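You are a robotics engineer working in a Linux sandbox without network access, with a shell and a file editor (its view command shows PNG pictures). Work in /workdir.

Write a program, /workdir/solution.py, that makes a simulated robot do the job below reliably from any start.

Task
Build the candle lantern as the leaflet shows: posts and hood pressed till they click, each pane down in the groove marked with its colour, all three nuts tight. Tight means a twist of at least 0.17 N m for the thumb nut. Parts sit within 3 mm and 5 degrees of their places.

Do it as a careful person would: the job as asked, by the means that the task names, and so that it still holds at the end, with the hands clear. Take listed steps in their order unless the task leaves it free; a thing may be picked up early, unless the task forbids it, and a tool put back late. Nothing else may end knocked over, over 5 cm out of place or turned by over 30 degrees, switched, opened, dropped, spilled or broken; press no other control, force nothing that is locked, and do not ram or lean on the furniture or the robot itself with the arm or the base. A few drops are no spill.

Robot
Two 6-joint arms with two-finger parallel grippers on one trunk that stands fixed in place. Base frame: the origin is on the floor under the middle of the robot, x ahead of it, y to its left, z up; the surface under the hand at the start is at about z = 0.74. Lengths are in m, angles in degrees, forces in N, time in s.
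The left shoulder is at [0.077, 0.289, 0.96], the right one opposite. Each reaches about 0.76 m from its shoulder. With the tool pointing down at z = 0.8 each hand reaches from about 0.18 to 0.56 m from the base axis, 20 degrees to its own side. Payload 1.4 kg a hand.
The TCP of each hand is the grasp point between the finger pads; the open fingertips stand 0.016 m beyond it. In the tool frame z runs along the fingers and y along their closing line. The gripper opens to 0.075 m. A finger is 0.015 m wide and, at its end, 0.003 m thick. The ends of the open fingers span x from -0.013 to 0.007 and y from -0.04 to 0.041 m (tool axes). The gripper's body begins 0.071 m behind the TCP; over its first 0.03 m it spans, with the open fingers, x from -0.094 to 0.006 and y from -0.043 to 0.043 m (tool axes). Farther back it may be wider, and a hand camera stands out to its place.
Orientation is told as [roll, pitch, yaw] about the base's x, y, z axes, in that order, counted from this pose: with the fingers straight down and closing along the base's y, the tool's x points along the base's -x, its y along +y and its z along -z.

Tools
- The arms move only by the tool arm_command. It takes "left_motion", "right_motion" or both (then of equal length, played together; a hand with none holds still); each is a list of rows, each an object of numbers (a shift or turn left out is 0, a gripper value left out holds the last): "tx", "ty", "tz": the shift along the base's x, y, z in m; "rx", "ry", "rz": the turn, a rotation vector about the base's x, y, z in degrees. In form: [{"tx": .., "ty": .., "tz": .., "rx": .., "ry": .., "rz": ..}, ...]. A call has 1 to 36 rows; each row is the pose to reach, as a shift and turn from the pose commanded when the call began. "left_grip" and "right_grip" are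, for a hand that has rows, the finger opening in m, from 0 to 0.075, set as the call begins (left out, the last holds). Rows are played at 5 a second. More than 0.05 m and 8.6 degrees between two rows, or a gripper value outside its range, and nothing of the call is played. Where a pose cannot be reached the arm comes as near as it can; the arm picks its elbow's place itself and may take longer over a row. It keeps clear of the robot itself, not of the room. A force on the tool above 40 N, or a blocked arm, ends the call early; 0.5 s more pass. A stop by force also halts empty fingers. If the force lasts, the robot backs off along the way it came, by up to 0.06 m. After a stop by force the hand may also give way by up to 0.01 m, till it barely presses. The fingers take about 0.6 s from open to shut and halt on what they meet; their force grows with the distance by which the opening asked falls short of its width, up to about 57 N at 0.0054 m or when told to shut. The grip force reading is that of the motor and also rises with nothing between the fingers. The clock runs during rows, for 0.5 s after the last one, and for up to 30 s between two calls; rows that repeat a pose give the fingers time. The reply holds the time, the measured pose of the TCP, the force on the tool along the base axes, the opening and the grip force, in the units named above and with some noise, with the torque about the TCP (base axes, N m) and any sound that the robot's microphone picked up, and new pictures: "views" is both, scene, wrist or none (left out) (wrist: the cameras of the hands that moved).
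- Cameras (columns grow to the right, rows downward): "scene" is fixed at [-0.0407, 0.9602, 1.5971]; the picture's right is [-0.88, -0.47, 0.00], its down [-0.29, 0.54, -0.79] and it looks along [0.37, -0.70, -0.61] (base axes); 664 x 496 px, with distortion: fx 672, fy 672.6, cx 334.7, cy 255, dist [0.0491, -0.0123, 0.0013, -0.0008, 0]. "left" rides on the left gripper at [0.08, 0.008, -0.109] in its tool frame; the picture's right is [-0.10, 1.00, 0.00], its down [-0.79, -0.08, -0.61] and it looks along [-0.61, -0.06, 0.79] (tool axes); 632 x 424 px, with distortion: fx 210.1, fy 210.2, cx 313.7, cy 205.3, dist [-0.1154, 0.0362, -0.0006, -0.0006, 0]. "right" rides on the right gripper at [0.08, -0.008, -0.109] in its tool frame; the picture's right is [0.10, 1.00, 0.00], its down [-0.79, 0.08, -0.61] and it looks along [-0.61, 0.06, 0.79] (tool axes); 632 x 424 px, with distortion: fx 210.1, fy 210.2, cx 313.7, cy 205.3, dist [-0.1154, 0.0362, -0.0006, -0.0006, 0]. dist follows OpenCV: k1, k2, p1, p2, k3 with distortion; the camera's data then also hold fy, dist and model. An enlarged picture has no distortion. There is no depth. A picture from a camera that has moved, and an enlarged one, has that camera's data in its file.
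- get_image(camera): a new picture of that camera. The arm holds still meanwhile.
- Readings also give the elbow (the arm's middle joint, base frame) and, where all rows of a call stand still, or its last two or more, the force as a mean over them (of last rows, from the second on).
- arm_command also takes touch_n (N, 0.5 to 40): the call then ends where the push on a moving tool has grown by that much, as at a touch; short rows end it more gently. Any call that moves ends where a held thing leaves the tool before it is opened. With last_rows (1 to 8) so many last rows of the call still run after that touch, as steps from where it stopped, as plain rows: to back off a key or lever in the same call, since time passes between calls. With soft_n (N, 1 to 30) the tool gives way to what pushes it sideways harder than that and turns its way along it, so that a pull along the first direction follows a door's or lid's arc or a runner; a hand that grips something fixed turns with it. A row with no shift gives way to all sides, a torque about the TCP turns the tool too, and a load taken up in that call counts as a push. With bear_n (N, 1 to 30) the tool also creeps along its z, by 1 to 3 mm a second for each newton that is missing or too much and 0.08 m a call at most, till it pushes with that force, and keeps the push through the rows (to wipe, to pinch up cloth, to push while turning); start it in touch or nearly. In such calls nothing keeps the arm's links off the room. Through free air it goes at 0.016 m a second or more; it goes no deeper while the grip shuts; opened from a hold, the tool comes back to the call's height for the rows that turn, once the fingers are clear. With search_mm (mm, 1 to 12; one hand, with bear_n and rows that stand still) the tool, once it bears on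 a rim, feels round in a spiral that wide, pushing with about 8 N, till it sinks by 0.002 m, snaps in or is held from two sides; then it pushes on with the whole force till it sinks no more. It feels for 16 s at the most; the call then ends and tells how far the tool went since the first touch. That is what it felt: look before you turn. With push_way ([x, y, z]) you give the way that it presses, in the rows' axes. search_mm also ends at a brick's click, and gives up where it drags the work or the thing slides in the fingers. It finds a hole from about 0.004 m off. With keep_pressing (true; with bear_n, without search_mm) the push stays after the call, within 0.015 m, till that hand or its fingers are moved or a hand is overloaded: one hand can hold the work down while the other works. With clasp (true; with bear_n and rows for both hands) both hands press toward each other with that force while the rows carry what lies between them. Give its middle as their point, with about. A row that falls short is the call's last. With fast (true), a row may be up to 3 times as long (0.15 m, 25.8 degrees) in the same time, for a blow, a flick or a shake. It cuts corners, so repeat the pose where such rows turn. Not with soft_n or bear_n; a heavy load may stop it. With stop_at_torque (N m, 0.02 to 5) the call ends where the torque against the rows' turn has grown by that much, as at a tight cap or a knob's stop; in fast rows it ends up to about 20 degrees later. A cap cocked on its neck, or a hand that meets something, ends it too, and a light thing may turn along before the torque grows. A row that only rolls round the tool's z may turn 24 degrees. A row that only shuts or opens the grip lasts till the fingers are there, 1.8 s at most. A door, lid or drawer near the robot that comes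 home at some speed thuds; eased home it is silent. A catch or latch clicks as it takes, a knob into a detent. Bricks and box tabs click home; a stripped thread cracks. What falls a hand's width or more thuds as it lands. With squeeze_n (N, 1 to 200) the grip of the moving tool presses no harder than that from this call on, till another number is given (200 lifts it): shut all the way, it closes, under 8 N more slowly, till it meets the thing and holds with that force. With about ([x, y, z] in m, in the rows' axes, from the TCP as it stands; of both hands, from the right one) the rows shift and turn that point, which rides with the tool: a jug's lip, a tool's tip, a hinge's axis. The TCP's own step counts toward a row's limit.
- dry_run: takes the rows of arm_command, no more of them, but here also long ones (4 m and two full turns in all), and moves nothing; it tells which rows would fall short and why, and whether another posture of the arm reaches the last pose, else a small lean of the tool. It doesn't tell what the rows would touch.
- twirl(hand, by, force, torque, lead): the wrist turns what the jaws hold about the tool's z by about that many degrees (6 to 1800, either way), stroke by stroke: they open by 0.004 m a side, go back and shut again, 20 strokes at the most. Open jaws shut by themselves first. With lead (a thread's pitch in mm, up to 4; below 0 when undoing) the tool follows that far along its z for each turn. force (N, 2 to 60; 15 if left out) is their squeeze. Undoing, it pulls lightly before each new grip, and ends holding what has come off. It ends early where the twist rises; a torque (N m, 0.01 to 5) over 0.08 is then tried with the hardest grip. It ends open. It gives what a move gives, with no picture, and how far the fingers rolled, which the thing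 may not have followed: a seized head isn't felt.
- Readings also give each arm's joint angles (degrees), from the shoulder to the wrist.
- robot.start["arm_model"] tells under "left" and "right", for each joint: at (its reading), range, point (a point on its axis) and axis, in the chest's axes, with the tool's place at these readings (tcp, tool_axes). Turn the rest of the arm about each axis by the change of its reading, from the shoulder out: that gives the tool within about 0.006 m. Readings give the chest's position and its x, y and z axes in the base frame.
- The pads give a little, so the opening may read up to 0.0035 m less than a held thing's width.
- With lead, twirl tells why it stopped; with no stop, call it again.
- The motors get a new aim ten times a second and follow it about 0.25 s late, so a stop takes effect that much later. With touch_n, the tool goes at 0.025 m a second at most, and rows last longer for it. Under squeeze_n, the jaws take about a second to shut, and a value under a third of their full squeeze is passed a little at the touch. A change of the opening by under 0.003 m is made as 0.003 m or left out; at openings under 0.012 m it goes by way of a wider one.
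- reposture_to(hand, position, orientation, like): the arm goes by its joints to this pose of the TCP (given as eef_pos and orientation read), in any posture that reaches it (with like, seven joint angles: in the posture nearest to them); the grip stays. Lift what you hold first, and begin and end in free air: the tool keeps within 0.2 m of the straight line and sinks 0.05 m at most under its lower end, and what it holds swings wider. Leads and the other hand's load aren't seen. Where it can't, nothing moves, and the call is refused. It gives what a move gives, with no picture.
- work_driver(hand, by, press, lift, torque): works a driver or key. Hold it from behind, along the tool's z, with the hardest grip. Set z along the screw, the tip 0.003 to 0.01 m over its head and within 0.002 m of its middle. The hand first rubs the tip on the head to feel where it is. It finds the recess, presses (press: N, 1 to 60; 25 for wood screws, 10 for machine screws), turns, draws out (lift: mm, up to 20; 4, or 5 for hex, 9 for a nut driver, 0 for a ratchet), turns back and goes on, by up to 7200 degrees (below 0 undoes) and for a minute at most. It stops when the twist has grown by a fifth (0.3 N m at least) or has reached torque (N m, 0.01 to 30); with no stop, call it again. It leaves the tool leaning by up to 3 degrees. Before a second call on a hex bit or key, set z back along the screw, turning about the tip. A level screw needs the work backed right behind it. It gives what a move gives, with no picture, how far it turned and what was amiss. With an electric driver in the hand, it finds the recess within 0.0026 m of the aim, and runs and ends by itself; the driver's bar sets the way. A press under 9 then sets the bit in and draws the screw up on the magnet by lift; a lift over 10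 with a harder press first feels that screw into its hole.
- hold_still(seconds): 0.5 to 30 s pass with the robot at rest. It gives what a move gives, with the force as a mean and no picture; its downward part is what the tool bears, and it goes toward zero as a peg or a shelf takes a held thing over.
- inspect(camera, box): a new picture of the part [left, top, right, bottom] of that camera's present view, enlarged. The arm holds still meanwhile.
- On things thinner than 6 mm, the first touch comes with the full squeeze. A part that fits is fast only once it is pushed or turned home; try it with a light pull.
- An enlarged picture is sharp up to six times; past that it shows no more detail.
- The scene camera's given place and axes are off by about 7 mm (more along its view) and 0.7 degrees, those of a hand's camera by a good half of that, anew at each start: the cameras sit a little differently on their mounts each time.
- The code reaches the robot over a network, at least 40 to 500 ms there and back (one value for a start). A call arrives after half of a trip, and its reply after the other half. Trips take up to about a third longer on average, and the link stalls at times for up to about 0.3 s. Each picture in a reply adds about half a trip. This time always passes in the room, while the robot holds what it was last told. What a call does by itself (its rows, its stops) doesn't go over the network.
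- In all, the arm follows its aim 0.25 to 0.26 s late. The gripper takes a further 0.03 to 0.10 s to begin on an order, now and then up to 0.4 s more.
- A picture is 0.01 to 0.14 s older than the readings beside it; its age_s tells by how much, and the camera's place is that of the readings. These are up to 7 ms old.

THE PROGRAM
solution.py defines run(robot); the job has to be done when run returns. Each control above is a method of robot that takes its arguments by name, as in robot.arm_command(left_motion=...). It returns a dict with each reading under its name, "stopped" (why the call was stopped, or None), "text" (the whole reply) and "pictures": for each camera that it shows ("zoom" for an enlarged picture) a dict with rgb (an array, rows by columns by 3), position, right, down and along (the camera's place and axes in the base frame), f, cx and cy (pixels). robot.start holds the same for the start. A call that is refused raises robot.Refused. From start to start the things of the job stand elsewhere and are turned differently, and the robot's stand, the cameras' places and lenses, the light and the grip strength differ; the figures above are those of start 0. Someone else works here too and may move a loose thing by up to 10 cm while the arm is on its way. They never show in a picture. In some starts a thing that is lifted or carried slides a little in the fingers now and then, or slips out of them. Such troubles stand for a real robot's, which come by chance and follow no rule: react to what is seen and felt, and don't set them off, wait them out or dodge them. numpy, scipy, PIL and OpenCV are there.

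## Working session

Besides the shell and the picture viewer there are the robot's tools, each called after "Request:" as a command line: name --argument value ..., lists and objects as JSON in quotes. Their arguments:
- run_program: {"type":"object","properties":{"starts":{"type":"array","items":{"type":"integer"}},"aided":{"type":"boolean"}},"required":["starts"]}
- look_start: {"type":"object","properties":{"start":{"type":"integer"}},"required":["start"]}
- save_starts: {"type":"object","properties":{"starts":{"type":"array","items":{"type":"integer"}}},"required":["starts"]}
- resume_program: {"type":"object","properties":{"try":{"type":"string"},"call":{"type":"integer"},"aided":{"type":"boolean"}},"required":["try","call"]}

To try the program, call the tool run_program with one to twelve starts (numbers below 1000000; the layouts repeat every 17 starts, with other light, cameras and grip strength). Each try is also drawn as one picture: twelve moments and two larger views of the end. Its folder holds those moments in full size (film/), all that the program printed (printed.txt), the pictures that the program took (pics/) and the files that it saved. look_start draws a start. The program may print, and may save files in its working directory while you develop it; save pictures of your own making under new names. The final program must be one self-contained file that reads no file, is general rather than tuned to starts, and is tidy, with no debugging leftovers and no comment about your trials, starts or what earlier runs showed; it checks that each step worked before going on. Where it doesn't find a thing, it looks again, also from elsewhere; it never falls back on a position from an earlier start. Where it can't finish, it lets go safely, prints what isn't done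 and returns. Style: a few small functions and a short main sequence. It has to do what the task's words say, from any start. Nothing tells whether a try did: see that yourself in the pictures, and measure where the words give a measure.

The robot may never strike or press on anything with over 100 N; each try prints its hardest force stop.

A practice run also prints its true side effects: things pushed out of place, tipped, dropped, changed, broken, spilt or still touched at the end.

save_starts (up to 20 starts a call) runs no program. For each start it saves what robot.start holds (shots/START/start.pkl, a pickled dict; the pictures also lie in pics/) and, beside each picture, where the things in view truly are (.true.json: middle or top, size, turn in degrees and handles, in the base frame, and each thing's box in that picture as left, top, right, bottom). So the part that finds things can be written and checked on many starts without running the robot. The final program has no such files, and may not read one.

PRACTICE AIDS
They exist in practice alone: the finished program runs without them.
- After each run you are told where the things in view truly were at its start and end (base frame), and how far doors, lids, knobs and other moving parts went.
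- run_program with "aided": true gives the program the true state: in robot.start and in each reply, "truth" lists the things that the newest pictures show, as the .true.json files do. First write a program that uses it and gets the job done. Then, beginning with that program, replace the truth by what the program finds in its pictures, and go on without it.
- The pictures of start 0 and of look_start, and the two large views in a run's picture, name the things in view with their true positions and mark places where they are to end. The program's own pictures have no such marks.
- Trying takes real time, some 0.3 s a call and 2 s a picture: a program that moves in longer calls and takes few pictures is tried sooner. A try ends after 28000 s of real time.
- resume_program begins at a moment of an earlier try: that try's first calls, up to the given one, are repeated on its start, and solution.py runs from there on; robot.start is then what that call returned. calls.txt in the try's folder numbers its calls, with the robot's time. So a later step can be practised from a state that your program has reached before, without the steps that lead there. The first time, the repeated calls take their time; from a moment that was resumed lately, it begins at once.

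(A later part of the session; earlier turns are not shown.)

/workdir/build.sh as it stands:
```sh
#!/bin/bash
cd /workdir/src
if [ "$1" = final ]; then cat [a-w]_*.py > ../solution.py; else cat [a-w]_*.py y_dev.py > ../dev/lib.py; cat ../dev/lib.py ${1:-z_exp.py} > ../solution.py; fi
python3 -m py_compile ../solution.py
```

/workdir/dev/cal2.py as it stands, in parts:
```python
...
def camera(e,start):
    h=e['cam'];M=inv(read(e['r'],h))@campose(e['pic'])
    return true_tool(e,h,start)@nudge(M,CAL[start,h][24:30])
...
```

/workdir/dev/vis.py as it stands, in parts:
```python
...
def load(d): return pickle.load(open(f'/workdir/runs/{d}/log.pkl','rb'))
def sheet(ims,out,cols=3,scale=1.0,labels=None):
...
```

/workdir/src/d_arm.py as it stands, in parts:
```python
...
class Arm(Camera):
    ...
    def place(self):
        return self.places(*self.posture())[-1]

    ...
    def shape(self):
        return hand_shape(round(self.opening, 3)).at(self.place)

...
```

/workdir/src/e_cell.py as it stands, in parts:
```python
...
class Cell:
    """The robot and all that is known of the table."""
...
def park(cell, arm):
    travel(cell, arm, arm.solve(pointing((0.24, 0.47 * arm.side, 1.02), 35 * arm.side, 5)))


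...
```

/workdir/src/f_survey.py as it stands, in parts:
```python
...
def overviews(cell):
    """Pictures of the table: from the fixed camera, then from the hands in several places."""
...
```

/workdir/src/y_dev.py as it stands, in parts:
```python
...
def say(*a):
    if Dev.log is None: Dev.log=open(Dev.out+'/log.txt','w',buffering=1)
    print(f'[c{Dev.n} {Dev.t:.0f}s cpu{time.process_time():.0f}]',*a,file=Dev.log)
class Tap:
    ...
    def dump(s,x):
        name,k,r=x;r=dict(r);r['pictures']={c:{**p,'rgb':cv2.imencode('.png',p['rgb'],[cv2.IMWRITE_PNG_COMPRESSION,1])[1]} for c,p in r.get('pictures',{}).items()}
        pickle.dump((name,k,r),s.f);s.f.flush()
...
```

```bash
cd /workdir; cat src/e_cell.py src/f_survey.py src/y_dev.py src/z_exp.py; cat dev/t1.py dev/vis.py
```

```text
# ---------------------------------------------------------------- the table and what is on it

class Thing:
    """A part or a rack.  It stands free, or goes along with a parent: a thing or an arm."""

    def __init__(self, kind, place, parent=None):
        self.kind, self.children, self.parent = kind, [], None
        self.put(place, parent)

    def put(self, place, parent=None):
        if self.parent:
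            self.parent.children.remove(self)
        if parent:
            parent.children.append(self)
        self.parent, self.local = parent, inverse(parent.place) @ place if parent else place

    @property
    def place(self):
        return self.parent.place @ self.local if self.parent else self.local

    @property
    def middle(self):
        skin = self.whole().skin
        return apply(self.place, (skin.min(0) + skin.max(0)) / 2)

    @property
    def radius(self):
        return norm(apply(self.place, self.whole().skin) - self.middle).max()

    def whole(self):
        """The thing's shape together with that of its children; glass hides nothing."""
        shape = sum((child.whole().at(child.local) for child in self.children), self.kind.shape)
        return Shape(shape.edges, skin=shape.skin) if self.kind is PANE else shape

    def family(self):
        return [self, *self.children]


@dataclass
class Sighting:
    """A thing (or None, for the fingers) as a camera saw it."""
    camera: Camera
    posture: tuple
    thing: Thing
    seen: np.ndarray
    weight: np.ndarray

    def misfit(self):
        """The weighted misfit, and its slopes by the camera's errors and by the thing's place."""
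        place, slopes = self.camera.placed(self.posture)
        target = self.thing.place if self.thing else self.camera.places(*self.posture)[-1]
        if not self.thing:
            slopes[:, :36] = 0
        return (self.weight @ gap(self.seen, inverse(place) @ target),
                -self.weight @ carry(inverse(target)) @ slopes, self.weight[:, (0, 1, 5)])


class Cell:
    """The robot and all that is known of the table."""

    def __init__(self, robot):
        self.scene, self.arms = Camera(robot, 'scene'), [Arm(robot, 'left'), Arm(robot, 'right')]
        self.things, self.sightings, self.edge = [], [], None

    def all(self, kind):
        return [thing for thing in self.things if thing.kind is kind]

    def other(self, arm):
        return self.arms[arm is self.arms[0]]

    def shapes(self, without=()):
        return [t.kind.shape.at(t.place) for t in self.things if t not in without]

    def hiders(self, without=()):
        return [body for shape in self.shapes([*without, *self.all(PANE)]) for body in shape.solids]

    def obstacles(self, without=()):
        return np.concatenate([shape.skin for shape in self.shapes(without)] + [np.zeros((1, 3))])

    def look(self, camera, point, radius):
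        view = camera.look(point, radius)
        for arm in self.arms:
            view.hiders += arm.shape().solids[:7 if arm is camera else None]
        return view

    def fit(self, thing, views, spread):
        return fit(views, thing.whole(), thing.place, spread, self.hiders(thing.family()))

    def note(self, view, thing, found):
        """Keep a fit for the calibration."""
        cover = np.linalg.inv(found.firmness + np.eye(6)) + doubt(0.0003, 0.0003, 0.1, 0.1) ** 2
        self.sightings.append(Sighting(view.camera, view.posture, thing, inverse(view.place) @ found.place,
                                       np.linalg.cholesky(np.linalg.inv(cover)).T))

    def calibrate(self):
        """Find the errors of cameras and arms, and the places of the things, that fit all sightings."""
        cameras = [self.scene, *self.arms]
        things = list(dict.fromkeys(s.thing for s in self.sightings if s.thing))
        ends = np.cumsum([0] + [len(c.errors) for c in cameras] + [3] * len(things))
        columns = {owner: slice(a, b) for owner, a, b in zip(cameras + things, ends, ends[1:])}
        sizes = np.concatenate([c.sizes for c in cameras] + [np.ones(3 * len(things))])
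        for tolerance in (1e6, 1e3, 100, 30):
            firmness, pull = np.diag(sizes ** -2.0), np.zeros(len(sizes))
            for camera in cameras:
                pull[columns[camera]] = (camera.usual - camera.errors) / camera.sizes ** 2
            for sighting in self.sightings:
                misfit, by_camera, by_thing = sighting.misfit()
                slopes = np.zeros((6, len(sizes)))
                slopes[:, columns[sighting.camera]] = by_camera
                if sighting.thing:
                    slopes[:, columns[sighting.thing]] = by_thing
                trust = 1 / (1 + misfit @ misfit / tolerance)
                firmness += trust * slopes.T @ slopes
                pull -= trust * slopes.T @ misfit
            step = np.linalg.solve(firmness, pull)
            for camera in cameras:
                own = columns[camera]
                camera.errors = camera.errors + step[own]
                camera.spread = np.linalg.cholesky(np.linalg.inv(firmness[own, own]))
            for thing in things:
                x, y, turn = step[columns[thing]]
                thing.put(nudge(thing.place, (x, y, 0, 0, 0, turn)))


def blur_of(view, place):
    """How far a thing may seem off in a view, for want of knowing the camera's place."""
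    return joined(carry(inverse(place)) @ view.camera.placed(view.posture)[1] @ view.camera.spread,
                  doubt(0.0007, 0.0007, 0.15, 0.15))


# ---------------------------------------------------------------- moving without touching

# The room that each solid of the hand needs, and that it would like to have.
NEEDS = np.array([-0.001] * 2 + [0.001] * 4 + [0.004] * 4)
LIKES = np.array([0.003] * 2 + [0.008] * 4 + [0.018] * 4)


def crowding(places, opening, obstacles, margin=0.0, load=()):
    """How much the arm is crowded in a posture: 0 if it is free, infinite if it would touch."""
    tool, solids = places[-1], hand_shape(round(min(opening, WIDE), 3)).solids + list(load)
    near = apply(inverse(tool), obstacles[norm(obstacles - tool[:3, 3]) < 0.25])
    rooms = []
    for body in solids:
        close = near[norm(near - body.middle) < body.radius + 0.03]
        distances = (close @ body.faces[:, :3].T + body.faces[:, 3]).max(1)
        rooms.append(distances.min(initial=(body.corners @ tool[2, :3]).min() + tool[2, 3] - TABLE))
    elbow, wrist = places[2:4, :3, 3]
    joints = [wrist, (2 * wrist + elbow) / 3, (wrist + 2 * elbow) / 3]
    rooms.append(min(min(norm(obstacles - joint).min(), joint[2] - TABLE) for joint in joints) - 0.05)
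    needs, likes = (np.r_[limits, [limits[2]] * len(load), limits[-1]] for limits in (NEEDS, LIKES))
    if (rooms < needs).any():
        return np.inf
    return 2 * (np.maximum((likes + margin - rooms) / (likes + margin - needs), 0) ** 2).sum()


def strain(angles):
    """How awkward a posture is."""
    bend = (angles[2] - STRAIGHT) / DEGREE
    return 2 * (max(0, 45 - bend) / 33) ** 2 + (angles[4] / 1.1) ** 2 + 0.6 * (angles[5] / 1.9) ** 4


def lifted(arm, angles, height):
    """The posture with the tool at least that high, and drawn in if need be."""
    tool = arm.places(angles)[-1]
    if tool[2, 3] >= height:
        return angles
    inward = unit((arm.shoulder - tool)[:3, 3] * (1, 1, 0))
    for back in np.arange(0, 0.3, 0.015):
        higher = arm.solve(pose(back * inward + UP * (height - tool[2, 3])) @ tool)
        if higher is not None:
            return higher
    return angles


def joint_line(arm, start, end):
    change = gap(arm.places(start)[-1], arm.places(end)[-1])
    count = int(max(norm(change[:3]) / 0.03, norm(change[3:]) / (7 * DEGREE), abs(end - start).max() / 0.15)) + 1
    return list(np.linspace(start, end, count + 1)[1:]) + [end] if abs(end - start).max() > 1e-6 else []


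def travel(cell, arm, angles, opening=None):
    """Go up, across and down to a posture, as high as it takes to clear everything."""
    obstacles = np.r_[cell.obstacles(arm.children), cell.other(arm).shape().skin[::3]]
    load = [body.at(thing.local) for thing in arm.children for body in thing.kind.shape.solids]
    width, routes = max(arm.opening, opening or 0), []
    for height in (0, *np.arange(0.84, 1.17, 0.04)):
        stops = [arm.angles, lifted(arm, arm.angles, height), lifted(arm, angles, height), angles]
        path = [a for start, end in zip(stops, stops[1:]) for a in joint_line(arm, start, end)] or [angles]
        probes = [(a + b) / 2 for a, b in zip([arm.angles] + path, path)] + path
        tight = 0
        for probe in probes:
            tight += crowding(arm.places(probe), width, obstacles, 0.014, load)
            if tight == np.inf:
                break
        routes.append((tight + 0.03 * len(path), path))
        if tight < 0.2:
            break
    cost, path = min(routes, key=lambda route: route[0])
    if cost == np.inf:
        raise Trouble('no free way')
    arm.glide(path, opening)


def park(cell, arm):
    travel(cell, arm, arm.solve(pointing((0.24, 0.47 * arm.side, 1.02), 35 * arm.side, 5)))


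def gazing(point, distance, yaw, tilt, lean, roll=0):
    """The tool's place for its camera to see a point, lean degrees off the fingers' direction."""
    axes = (pointing((0, 0, 0), yaw, tilt) @ turned(roll))[:3, :3]
    return pose(point - axes @ (distance * np.array([-np.sin(lean * DEGREE), 0, np.cos(lean * DEGREE)])
                                + (0.08, 0, -0.109)), axes)


def bearing_to(arm, point):
    return heading(point[:2] - arm.shoulder[:2, 3])


def aloft(arm, tool):
    """The angles for a place of the tool that is well above all on the table, or None."""
    lowest = min(tool[2, 3], (tool @ arm.mount)[2, 3])
    return arm.solve(tool) if lowest > TABLE + 0.21 and tool[0, 3] > 0.2 and tool[1, 3] * arm.side > -0.12 else None


# ---------------------------------------------------------------- finding things

LANDMARKS = (BASE, ROOF, FRAME, POST_RACK, PANE_RACK)
LOOSE = (CUP, CANDLE, HOOD, NUT, NUT, NUT)
SEEN = 0.3


def table_spots(point, radius, step=0.006):
    x, y = np.mgrid[0.22:0.86:step, -0.62:0.62:step]
    spots = np.c_[x.ravel(), y.ravel(), np.full(x.size, TABLE)]
    return spots[norm((spots - point)[:, :2]) < radius]


def new_thing(kind, place):
    thing = Thing(kind, place)
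    for part, local in RACKED.get(kind, ()):
        Thing(part, place @ local, thing)
    return thing


def upright(place):
    return standing(place[:3, 3], heading(place[:3, 0]))


def candidates(cell, view, thing, spots):
    """Fits of a thing that may stand at any of the spots, the best first."""
    kind, shape, hiders = thing.kind, thing.whole(), cell.hiders(thing.family())
    starts = [turned(a) for a in range(0, kind.period, 12)] or [pose()]
    fits = [fit([view], shape, guess, joined(doubt(0.005, 0.002, 0.3, 7), 0.3 * blur_of(view, guess)), hiders)
            for guess in scan(view, shape, kind.hue, starts, spots, hiders + view.hiders)]
    return sorted((f for f in fits if f.quality > 0.6 * SEEN), key=lambda f: -f.quality)


def overviews(cell):
    """Pictures of the table: from the fixed camera, then from the hands in several places."""
    for y in (0.22, -0.22):
        yield cell.look(cell.scene, np.array([0.55, y, TABLE]), 0.36)
    for x, y, tilt in ((0.5, 0.3, 20), (0.45, 0.05, 10), (0.7, 0.35, 35), (0.65, 0.05, 35)):
        for arm in cell.arms:
            point = np.array([x, y * arm.side, TABLE])
            angles = aloft(arm, gazing(point, 0.42, bearing_to(arm, point), tilt, 15))
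            if angles is not None:
                park(cell, cell.other(arm))
                travel(cell, arm, angles, WIDE)
                yield cell.look(arm, point, 0.28)


def find_landmarks(cell):
    missing = list(LANDMARKS)
    for view in overviews(cell):
        for kind in list(missing):
            thing = new_thing(kind, pose())
            for found in candidates(cell, view, thing, table_spots(0, 2, 0.008))[:1]:
                if found.quality > SEEN:
                    thing.put(upright(found.place))
                    cell.things += thing.family()
                    cell.note(view, thing, found)
                    missing.remove(kind)
        if not missing:
            return
    raise Trouble('not found: ' + ', '.join(kind.name for kind in missing))


def calibrate_arm(cell, arm, random):
    """Look at the fingers and at the large things, each time from where there is most to learn."""
    marks = [t for t in cell.things if t.kind in LANDMARKS and (t.kind is BASE or t.place[1, 3] * arm.side > 0)]
    choices = []
    for thing in marks * 150:
        point, sample = thing.middle, random.uniform((0.22, -80, 0, 5, -35), (0.36, 80, 55, 22, 35))
        angles = aloft(arm, gazing(point, sample[0], bearing_to(arm, point) + sample[1], *sample[2:]))
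        if angles is not None and strain(angles) < 2:
            slopes = carry(inverse(thing.place)) @ arm.placed((angles, np.zeros(6)))[1]
            choices.append((thing, angles, np.linalg.solve(doubt(0.0005, 0.0005, 0.15, 0.15), slopes)))

    def worth(choice):
        thing, angles, slopes = choice
        news = slopes @ arm.spread
        return (np.linalg.slogdet(np.eye(6) + news @ news.T)[1] - 0.5 * abs(angles - arm.angles).max()
                - 1.5 * sum(s.thing is thing and s.camera is arm for s in cell.sightings) / (1 + 2 * (thing.kind is BASE)))

    for count in range(22):
        done = [s for s in cell.sightings if s.camera is arm]
        if len(done) >= 15:
            return
        choice = max((c for c in choices if count > 2 or c[0].kind is BASE), key=worth)
        choices = [c for c in choices if c is not choice]
        thing, angles, _ = choice
        travel(cell, arm, angles, WIDE)
        if sum(s.thing is None for s in done) < 2:
            view = arm.look(arm.place[:3, 3], 0.045)
            tool = arm.places(*view.posture)[-1]
            found = fit([view], finger_shape(arm.opening), tool, doubt(0.004, 0.005, 0.4, 0.4))
            if found.quality > SEEN:
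                cell.note(view, None, found)
        view = cell.look(arm, thing.middle, thing.radius + (0.04 if count < 2 else 0.01))
        found = cell.fit(thing, [view], joined(blur_of(view, thing.place), doubt(0.004, 0.001, 0.1, 1.5)))
        if found.quality > SEEN:
            cell.note(view, thing, found)
            cell.calibrate()
    raise Trouble(f'the {arm.name} camera does not make out the parts')


def close_look(cell, thing, spread, tries=2):
    """Go and look at a thing from near by.  Returns whether it is there, and corrects its place."""
    point, choices = thing.middle, []
    hiders = cell.hiders(thing.family())
    for arm, yaw, tilt, distance in itertools.product(cell.arms, (0, -35, 35), (5, 20, 35, 50), (0.3, 0.36, 0.42)):
        tool = gazing(point, distance, bearing_to(arm, point) + yaw, tilt, 12)
        angles = aloft(arm, tool)
        if angles is not None:
            blocked = hidden(apply(thing.place, thing.kind.shape.skin[::7]), (tool @ arm.mount)[:3, 3], hiders).mean()
            choices.append((5 * blocked + 10 * distance + 0.3 * strain(angles) - point[1] * arm.side, arm, angles))
    for _, arm, angles in sorted(choices, key=lambda choice: choice[0])[:3 * tries:3]:
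        make_room(cell, arm, point)
        travel(cell, arm, angles)
        view = cell.look(arm, point, thing.radius + 0.03)
        found = cell.fit(thing, [view], joined(spread, blur_of(view, thing.place)))
        if found.quality > SEEN:
            thing.put(found.place, thing.parent)
            return True
    return False


def make_room(cell, arm, point):
    """Park the other arm if its hand is near a point that this one is going to."""
    other = cell.other(arm)
    if norm((other.place[:3, 3] - point)[:2]) < 0.3 or other.place[1, 3] * other.side < 0.15:
        park(cell, other)


def find_loose(cell):
    missing = list(LOOSE)
    for view in overviews(cell):
        for kind in dict.fromkeys(missing):
            for found in candidates(cell, view, Thing(kind, pose()), table_spots(0, 2, 0.004)):
                thing = Thing(kind, upright(found.place))
                free = norm((cell.obstacles() - thing.middle)[:, :2]).min() > 0.008
                if kind in missing and free and close_look(cell, thing, doubt(0.004, 0.001, 0.3, 1), 1):
                    cell.things.append(thing)
                    missing.remove(kind)
        if not missing:
            return
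    raise Trouble('not found: ' + ', '.join(kind.name for kind in missing))


def survey(cell):
    random = np.random.default_rng(0)
    for arm in cell.arms:
        park(cell, arm)
    find_landmarks(cell)
    for arm in cell.arms:
        calibrate_arm(cell, arm, random)
        park(cell, arm)
    find_loose(cell)


# ---- development harness (not in the final program)
import pickle, time, os, sys, traceback
np.set_printoptions(precision=4, suppress=True, linewidth=200)
cv2.setNumThreads(1)
class Dev: log=None; n=0; pics=0; fits=0; t=0; out='.'
def say(*a):
    if Dev.log is None: Dev.log=open(Dev.out+'/log.txt','w',buffering=1)
    print(f'[c{Dev.n} {Dev.t:.0f}s cpu{time.process_time():.0f}]',*a,file=Dev.log)
class Tap:
    def __init__(s,robot):
        s.robot,s.start,s.Refused=robot,robot.start,robot.Refused;s.f=open('tape.pkl','wb');s.dump(('start',{},robot.start))
    def dump(s,x):
        name,k,r=x;r=dict(r);r['pictures']={c:{**p,'rgb':cv2.imencode('.png',p['rgb'],[cv2.IMWRITE_PNG_COMPRESSION,1])[1]} for c,p in r.get('pictures',{}).items()}
        pickle.dump((name,k,r),s.f);s.f.flush()
    def __getattr__(s,name):
        if name.startswith('__'): raise AttributeError(name)
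        def call(**k):
            Dev.n+=1;r=getattr(s.robot,name)(**k);s.dump((name,k,r));Dev.t=r.get('time_s',Dev.t)
            extra=[l for l in r.get('text','').split('\n') if not l.startswith(('left','right','chest','time_s')) and l.strip()]
            if name!='inspect' and extra: say('   TEXT',extra)
            return r
        return call
def overlay(view,shape,place,hiders,guess=None):
    im=(np.sqrt(view.light)**.8*255).astype('u1')
    for T,c in ((guess,(80,80,255)),(place,None)):
        if T is None: continue
        o=Outline(view,shape,T,hiders)
        if len(o.points):
            for u,w in zip(o.drawn(T)[0],o.measure(T,1)[2]): cv2.circle(im,tuple(np.round(u*16).astype(int).tolist()),10,c or ((0,255,0) if w>.3 else (255,0,0)),-1,cv2.LINE_AA,4)
    return im if view.camera.name=='scene' else im[::-1,::-1]
_fit=fit
def fit(views,shape,guess,spread,hiders=()):
    f=_fit(views,shape,guess,spread,hiders);Dev.fits+=1;fr=sys._getframe(1)
    thing=fr.f_locals.get('thing');who=fr.f_code.co_name
    while who in('fit','<listcomp>','<genexpr>'): fr=fr.f_back;who=fr.f_code.co_name;thing=thing or fr.f_locals.get('thing')
    d=guess[:3,:3]@gap(guess,f.place).reshape(2,3).T
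    say(f'  fit#{Dev.fits} {who} {thing.kind.name if thing else ""} {"+".join(v.camera.name for v in views)} q={f.quality:.2f} at',f.place[:3,3].round(4),'d',(d[:,0]*1e3).round(1),(d[:,1]/DEGREE).round(1))
    os.makedirs(Dev.out+'/fits',exist_ok=True)
    cv2.imwrite(f'{Dev.out}/fits/{Dev.fits:03d}.jpg',np.hstack([cv2.resize(overlay(v,shape,f.place,hiders),(632,421)) for v in views])[...,::-1],[cv2.IMWRITE_JPEG_QUALITY,88])
    return f
def dump_cell(cell,name):
    keep=[(c,c.robot,c.lens) for c in (cell.scene,*cell.arms)];kinds=[(t,t.kind) for t in cell.things]
    for c,_,l in keep: c.robot=None;c.lens={**l,'rgb':l['rgb'][...,:0]}
    class P(pickle.Pickler):
        def persistent_id(s,o):
            if isinstance(o,Kind): return ('kind',o.name)
            if isinstance(o,type) and o.__name__ in('Cell','Arm','Camera','Thing','Sighting'): return ('class',o.__name__)
    P(open(f'{Dev.out}/{name}.cell','wb')).dump(cell)
    for c,r,l in keep: c.robot=r;c.lens=l
def load_cell(path,robot=None):
    class U(pickle.Unpickler):
        def persistent_load(s,p): return globals()[p[1]] if p[0]=='class' else next(k for k in globals().values() if isinstance(k,Kind) and k.name==p[1])
    cell=U(open(path,'rb')).load()
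    for c in (cell.scene,*cell.arms): c.robot=robot
    return cell
def run(robot):
    robot=Tap(robot);cell=None
    try:
        cell=Cell(robot);survey(cell)
    except Exception:
        say(traceback.format_exc());print(traceback.format_exc()[-300:])
    for s in cell.sightings: say(s.camera.name,s.thing.kind.name if s.thing else 'fingers',s.misfit()[0].round(1))
    for a in cell.arms: say(a.name,'\n',(a.errors[:30].reshape(5,6)/DEGREE).round(2),'\n',(a.errors[30:]*1e3).round(1),a.friction/DEGREE,a.droop/DEGREE)
    for t in cell.things:
        if not t.parent: say(t.kind.name,t.place[:3,3],round(heading(t.place[:3,0]),1))
    dump_cell(cell,'survey')
    for arm in cell.arms: park(cell,arm)
    for y in (.22,-.22): cell.look(cell.scene,np.array([.55,y,TABLE]),.36)
from lib import *
import lib,vis,time
class R:
    def __init__(s,k): s.start=pickle.load(open(f'/workdir/shots/{k}/start.pkl','rb'))
    def reposture_to(s,**k): return s.start
    def inspect(s,camera,box):
        p=s.start['pictures'][camera];K=np.array([[p['f'],0,p['cx']],[0,p['f'],p['cy']],[0,0,1]])
        return dict(pictures=dict(zoom={**p,'rgb':cv2.undistort(p['rgb'],K,np.array(p['dist']))}))
Dev.out='/workdir/tmp';ims=[]
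for k in map(int,sys.argv[1:]):
    cell=Cell(R(k));view=cell.look(cell.scene,np.array([.5,0,.74]),1);im=None;out=[]
    for kind in LANDMARKS+LOOSE[:4]:
        t0=time.time();thing=new_thing(kind,pose());c=candidates(cell,view,thing,table_spots(0,2,.008 if kind in LANDMARKS else .004))
        out.append(f'{kind.name} {[round(float(f.quality),2) for f in c]} {time.time()-t0:.1f}s')
        for f in c[:3 if kind is NUT else 1]:
            thing=new_thing(kind,upright(f.place));o=Outline(view,thing.whole(),f.place);cell.things+=thing.family()
            if im is None: im=(np.sqrt(view.light)*255).astype('u1')
            for u in o.drawn(f.place)[0][::2]: im[int(u[1]+.5),int(u[0]+.5)]=(0,255,0)
            cv2.putText(im,kind.name,tuple(int(v) for v in view.project(f.place[:3,3])+(8,0)),0,.4,(0,0,255))
    print(k,' | '.join(out));ims.append(im)
vis.sheet(ims,'a.png',3,.9)
import pickle,numpy as np,cv2
def load(d): return pickle.load(open(f'/workdir/runs/{d}/log.pkl','rb'))
def sheet(ims,out,cols=3,scale=1.0,labels=None):
    ims=[cv2.resize(i,None,fx=scale,fy=scale,interpolation=cv2.INTER_AREA if scale<1 else cv2.INTER_CUBIC) for i in ims]
    h=max(i.shape[0] for i in ims);w=max(i.shape[1] for i in ims)
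    S=np.zeros((h*((len(ims)+cols-1)//cols),w*cols,3),np.uint8)
    for k,i in enumerate(ims):
        i=i.copy()
        if labels: cv2.putText(i,str(labels[k]),(4,14),0,.45,(255,255,0),1)
        S[k//cols*h:k//cols*h+i.shape[0],k%cols*w:k%cols*w+i.shape[1]]=i
    cv2.imwrite('/workdir/tmp/'+out,S[...,::-1])
def plot(panels,out='a.png',cols=3,w=400,h=260,titles=None):
    ims=[]
    for k,curves in enumerate(panels):
        im=np.full((h,w,3),255,np.uint8);curves=[np.c_[np.arange(len(c)),c] if np.ndim(c)==1 else np.array(c) for c in curves]
        A=np.concatenate(curves);lo,hi=A.min(0),A.max(0)+1e-9
        for c,col in zip(curves,[(0,0,0),(255,0,0),(0,0,255),(0,160,0),(200,0,200),(0,180,180)]*5):
            P=((c-lo)/(hi-lo)*(w-20,-(h-40))+(10,h-10)).round().astype('i4')
            cv2.polylines(im,[P],False,col,1,cv2.LINE_AA)
            if len(P)<200:
                for p in P: cv2.circle(im,tuple(int(v) for v in p),1,col,-1)
        cv2.putText(im,f"{titles[k] if titles else k} x[{lo[0]:.3g},{hi[0]:.3g}] y[{lo[1]:.3g},{hi[1]:.3g}]",(4,14),0,.45,(0,0,0),1);ims.append(im)
    sheet(ims,out,cols)
```

View /workdir/tmp/a.png

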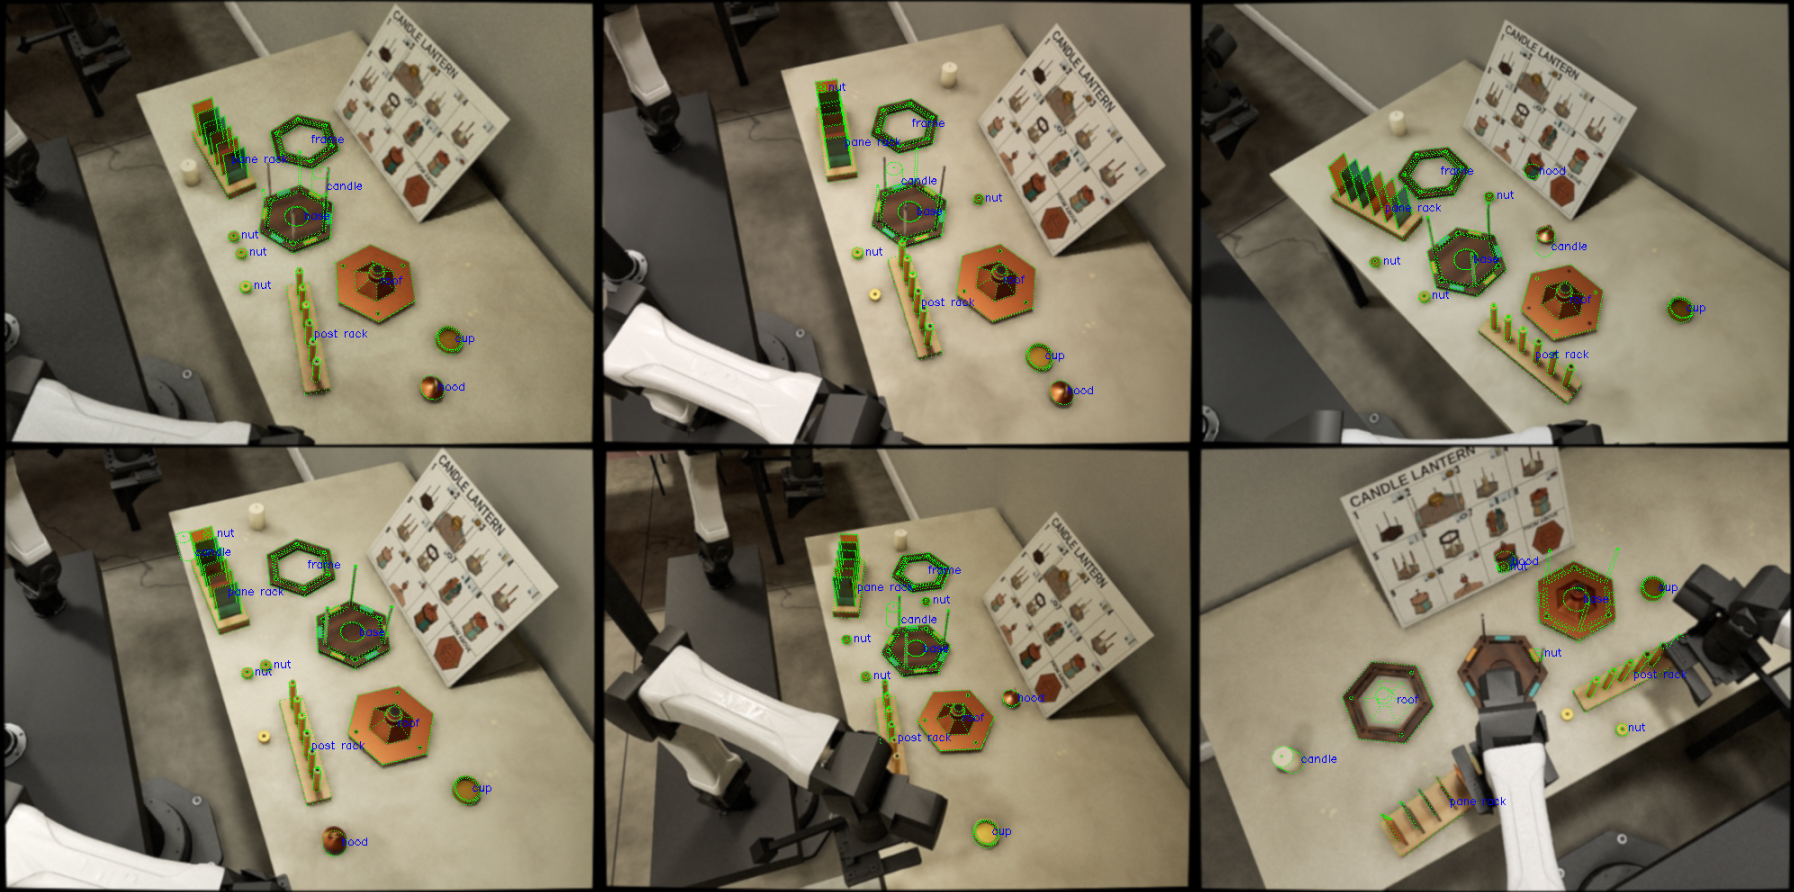

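View /workdir/start0/pics/000_scene.png

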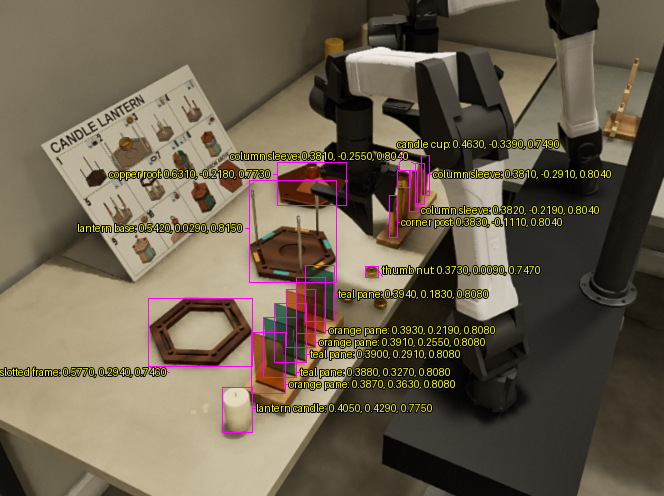

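```bash
cd /workdir; cat >> src/y_dev.py <<'E'
def dump_any(obj,cell,path):
    keep=[(c,c.robot,c.lens) for c in (cell.scene,*cell.arms)]
    for c,_,l in keep: c.robot=None;c.lens={**l,'rgb':l['rgb'][...,:0]}
    class P(pickle.Pickler):
        def persistent_id(s,o):
            if isinstance(o,Kind): return ('kind',o.name)
            if isinstance(o,type) and o.__name__ in('Cell','Arm','Camera','Thing','Sighting','View','Solid','Shape','Fit'): return ('class',o.__name__)
    P(open(path,'wb')).dump(obj)
    for c,r,l in keep: c.robot=r;c.lens=l
def load_any(path):
    class U(pickle.Unpickler):
        def persistent_load(s,p): return globals()[p[1]] if p[0]=='class' else next(k for k in globals().values() if isinstance(k,Kind) and k.name==p[1])
    return U(open(path,'rb')).load()
E
cat > src/z_over.py <<'E'
def run(robot):
    robot=Tap(robot);cell=Cell(robot);views=[]
    try:
        for arm in cell.arms: park(cell,arm)
        for v in overviews(cell): views.append(v);say(v.camera.name,v.place[:3,3],v.size,v.focal)
    except Exception:
        say(traceback.format_exc());print(traceback.format_exc()[-300:])
    dump_any((cell,views),cell,'views.pkl')
E
./build.sh z_over.py; cat shots/0/pics/*scene.true.json 2>/dev/null | head -c 600; ls shots/0 shots/0/pics
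```

```text
{"time_s": 0.0, "things": [{"name": "lantern base", "centre": [0.542, 0.029, 0.815], "size": [0.184, 0.159, 0.149], "yaw": 14.0, "tilt": 0, "foot_top_z": [0.74, 0.889], "box": [249, 180, 336, 282]}, {"name": "column sleeve", "centre": [0.382, -0.219, 0.804], "size": [0.013, 0.013, 0.096], "yaw": -91.0, "tilt": 0, "foot_top_z": [0.756, 0.852], "box": [409, 170, 417, 211]}, {"name": "column sleeve", "centre": [0.381, -0.255, 0.804], "size": [0.013, 0.013, 0.096], "yaw": -91.0, "tilt": 0, "foot_top_z": [0.756, 0.852], "box": [415, 163, 424, 204]}, {"name": "column sleeve", "centre": [0.381, -0.29shots/0:
pics
start.pkl

shots/0/pics:
000_left.json
000_left.png
000_left.true.json
000_right.json
000_right.png
000_right.true.json
000_scene.json
000_scene.png
000_scene.true.json
```

Request:
run_program --starts '[13]'

```text
start 13: the program ran to its end; ended at 52 s after 24 calls; force stops 0; side effects: none; picture: runs/010_start13/film.png
truly, at the start (base frame, m): lantern base middle [0.606, 0.068, 0.815], turned 1.0 degrees; column sleeve middle [0.479, -0.167, 0.804], turned -91.0 degrees; column sleeve middle [0.478, -0.203, 0.804], turned -91.0 degrees; column sleeve middle [0.478, -0.239, 0.804], turned -91.0 degrees; candle cup middle [0.619, -0.302, 0.749], turned -19.0 degrees; lantern candle middle [0.643, 0.51, 0.775], turned -7.0 degrees; slotted frame middle [0.664, 0.297, 0.746], turned -64.0 degrees; orange pane middle [0.422, 0.38, 0.808], turned 7.0 degrees; teal pane middle [0.426, 0.345, 0.808], turned 7.0 degrees; orange pane middle [0.439, 0.237, 0.808], turned 7.0 degrees; teal pane middle [0.431, 0.309, 0.808], turned 7.0 degrees; orange pane middle [0.435, 0.273, 0.808], turned 7.0 degrees; teal pane middle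 [0.443, 0.202, 0.808], turned 7.0 degrees; copper roof middle [0.674, -0.146, 0.773], turned 92.0 degrees; corner post middle [0.482, -0.059, 0.804], turned -91.0 degrees; thumb nut middle [0.392, -0.08, 0.747], turned -1.0 degrees
truly, at the end (base frame, m): lantern base middle [0.606, 0.068, 0.815], turned 1.0 degrees; column sleeve middle [0.479, -0.167, 0.804], turned -91.0 degrees; column sleeve middle [0.478, -0.203, 0.804], turned -91.0 degrees; column sleeve middle [0.478, -0.239, 0.804], turned -91.0 degrees; candle cup middle [0.619, -0.302, 0.749], turned -19.0 degrees; lantern candle middle [0.643, 0.51, 0.775], turned -7.0 degrees; slotted frame middle [0.664, 0.297, 0.746], turned -64.0 degrees; orange pane middle [0.422, 0.38, 0.808], turned 7.0 degrees; teal pane middle [0.426, 0.345, 0.808], turned 7.0 degrees; orange pane middle [0.439, 0.237, 0.808], turned 7.0 degrees; teal pane middle [0.431, 0.309, 0.808], turned 7.0 degrees; orange pane middle [0.435, 0.273, 0.808], turned 7.0 degrees; teal pane middle [0.443, 0.202, 0.808], turned 7.0 degrees; copper roof middle [0.674, -0.146, 0.773], turned 92.0 degrees; corner post middle [0.482, -0.059, 0.804], turned -91.0 degrees; thumb nut middle [0.392, -0.08, 0.747], turned -1.0 degrees
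```

```bash
cd /workdir; cat runs/010_start13/log.txt | cut -c1-200; cd dev; cat > t2.py <<'E'
from lib import *
import vis
cell,views=load_any(sys.argv[1]+'/views.pkl')
vis.sheet([(np.sqrt(v.light)*255).astype('u1') for v in views],'a.png',4,.7)
E
python3 t2.py ../runs/010_start13
```

```text
[c5 9s cpu1] scene [0.282  0.2487 1.8347] [664 498] 841.7
[c6 9s cpu1] scene [0.282  0.2487 1.8347] [664 498] 817.1
[c9 14s cpu1] left [0.2581 0.3077 1.085 ] [632 421] 306.3
[c12 20s cpu1] right [ 0.2571 -0.311   1.0857] [632 421] 304.1
[c15 27s cpu1] left [0.3795 0.3298 1.0108] [632 421] 304.0
[c18 34s cpu1] right [ 0.3778 -0.3315  1.0122] [632 421] 305.2
[c21 42s cpu1] left [0.3571 0.1853 1.0111] [632 421] 305.2
[c24 51s cpu1] right [ 0.3569 -0.1829  1.0129] [632 421] 307.5
```

View /workdir/tmp/a.png

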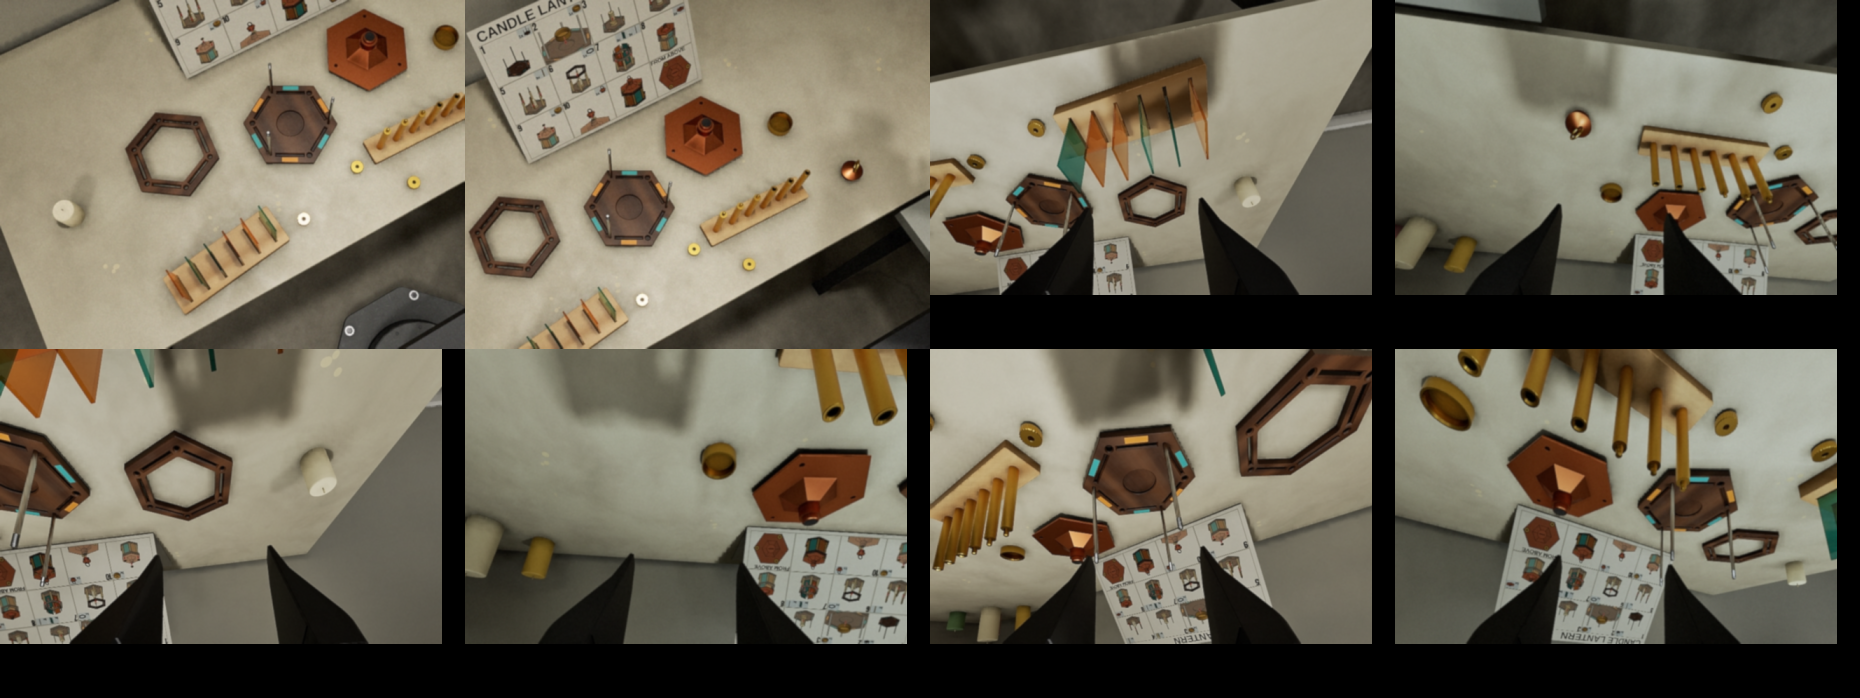

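```bash
cd /workdir/dev; cat > t3.py <<'E'
import json,cv2,numpy as np,vis
ims=[]
for k in range(17):
  for c in ('scene','left'):
    im=cv2.imread(f'../shots/{k}/pics/000_{c}.png')[...,::-1]
    import pickle
    im=pickle.load(open(f'../shots/{k}/start.pkl','rb'))['pictures'][c]['rgb']
    for t in json.load(open(f'../shots/{k}/pics/000_{c}.true.json'))['things']:
        if 'lantern candle' in t['name']:
            l,tp,r,b=t['box'];cx,cy=(l+r)//2,(tp+b)//2
            P=cv2.copyMakeBorder(im,40,40,40,40,0)[cy:cy+80,cx:cx+80]
            if P.shape[:2]==(80,80): ims.append(P)
vis.sheet(ims,'a.png',10,2)
E
python3 t3.py
```

```text
Traceback (most recent call last):
  File "/workdir/dev/t3.py", line 10, in <module>
    l,tp,r,b=t['box'];cx,cy=(l+r)//2,(tp+b)//2
             ~^^^^^^^
KeyError: 'box'
```

View /workdir/tmp/a.png

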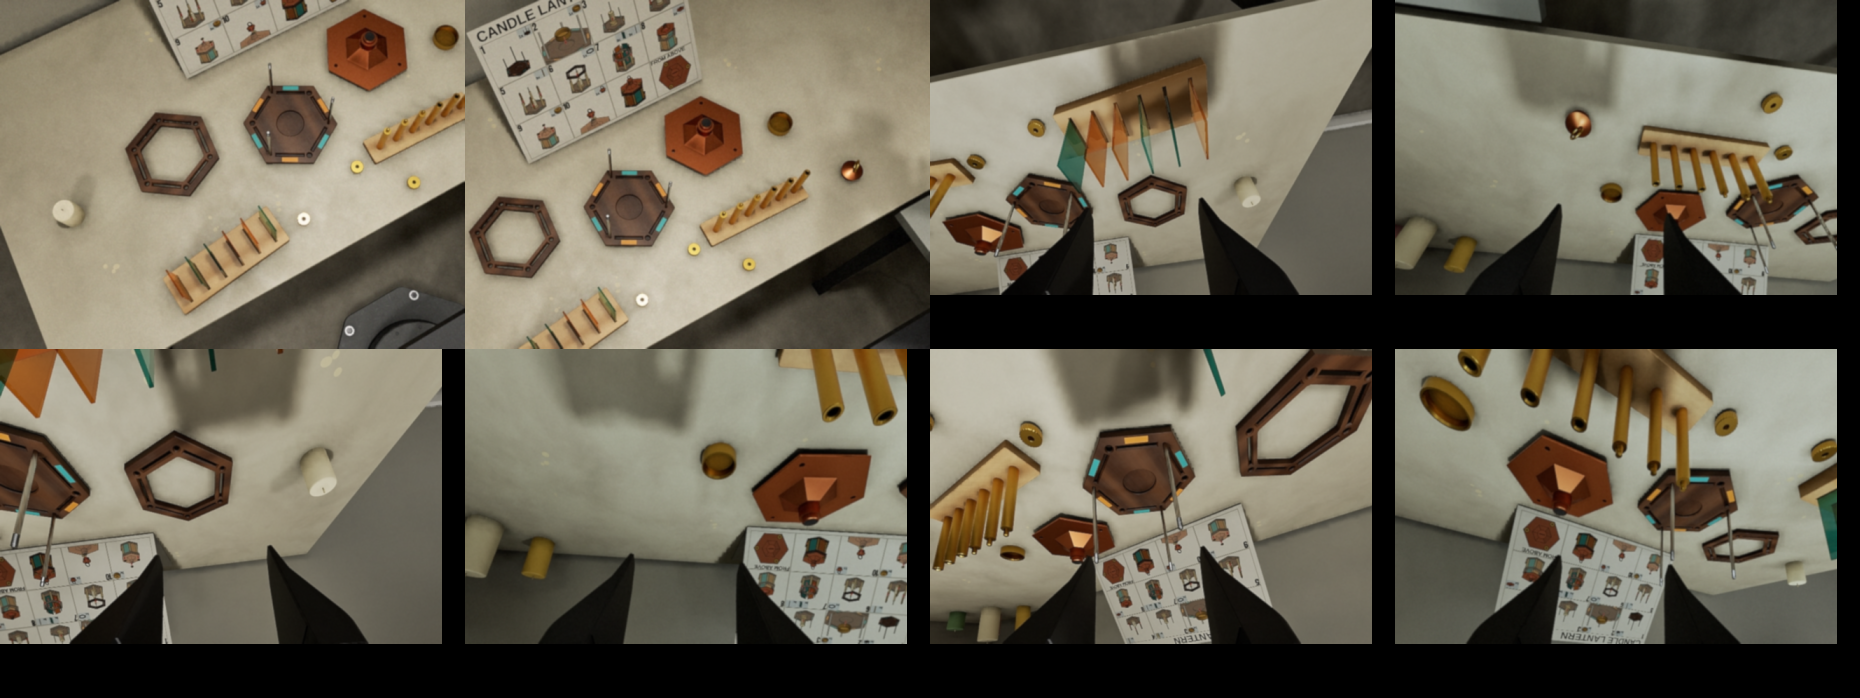

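```bash
cd /workdir/dev; sed -i "s/if 'lantern candle' in t\['name'\]:/if 'lantern candle' in t['name'] and 'box' in t:/" t3.py; python3 t3.py && echo ok
```

```text
ok
```

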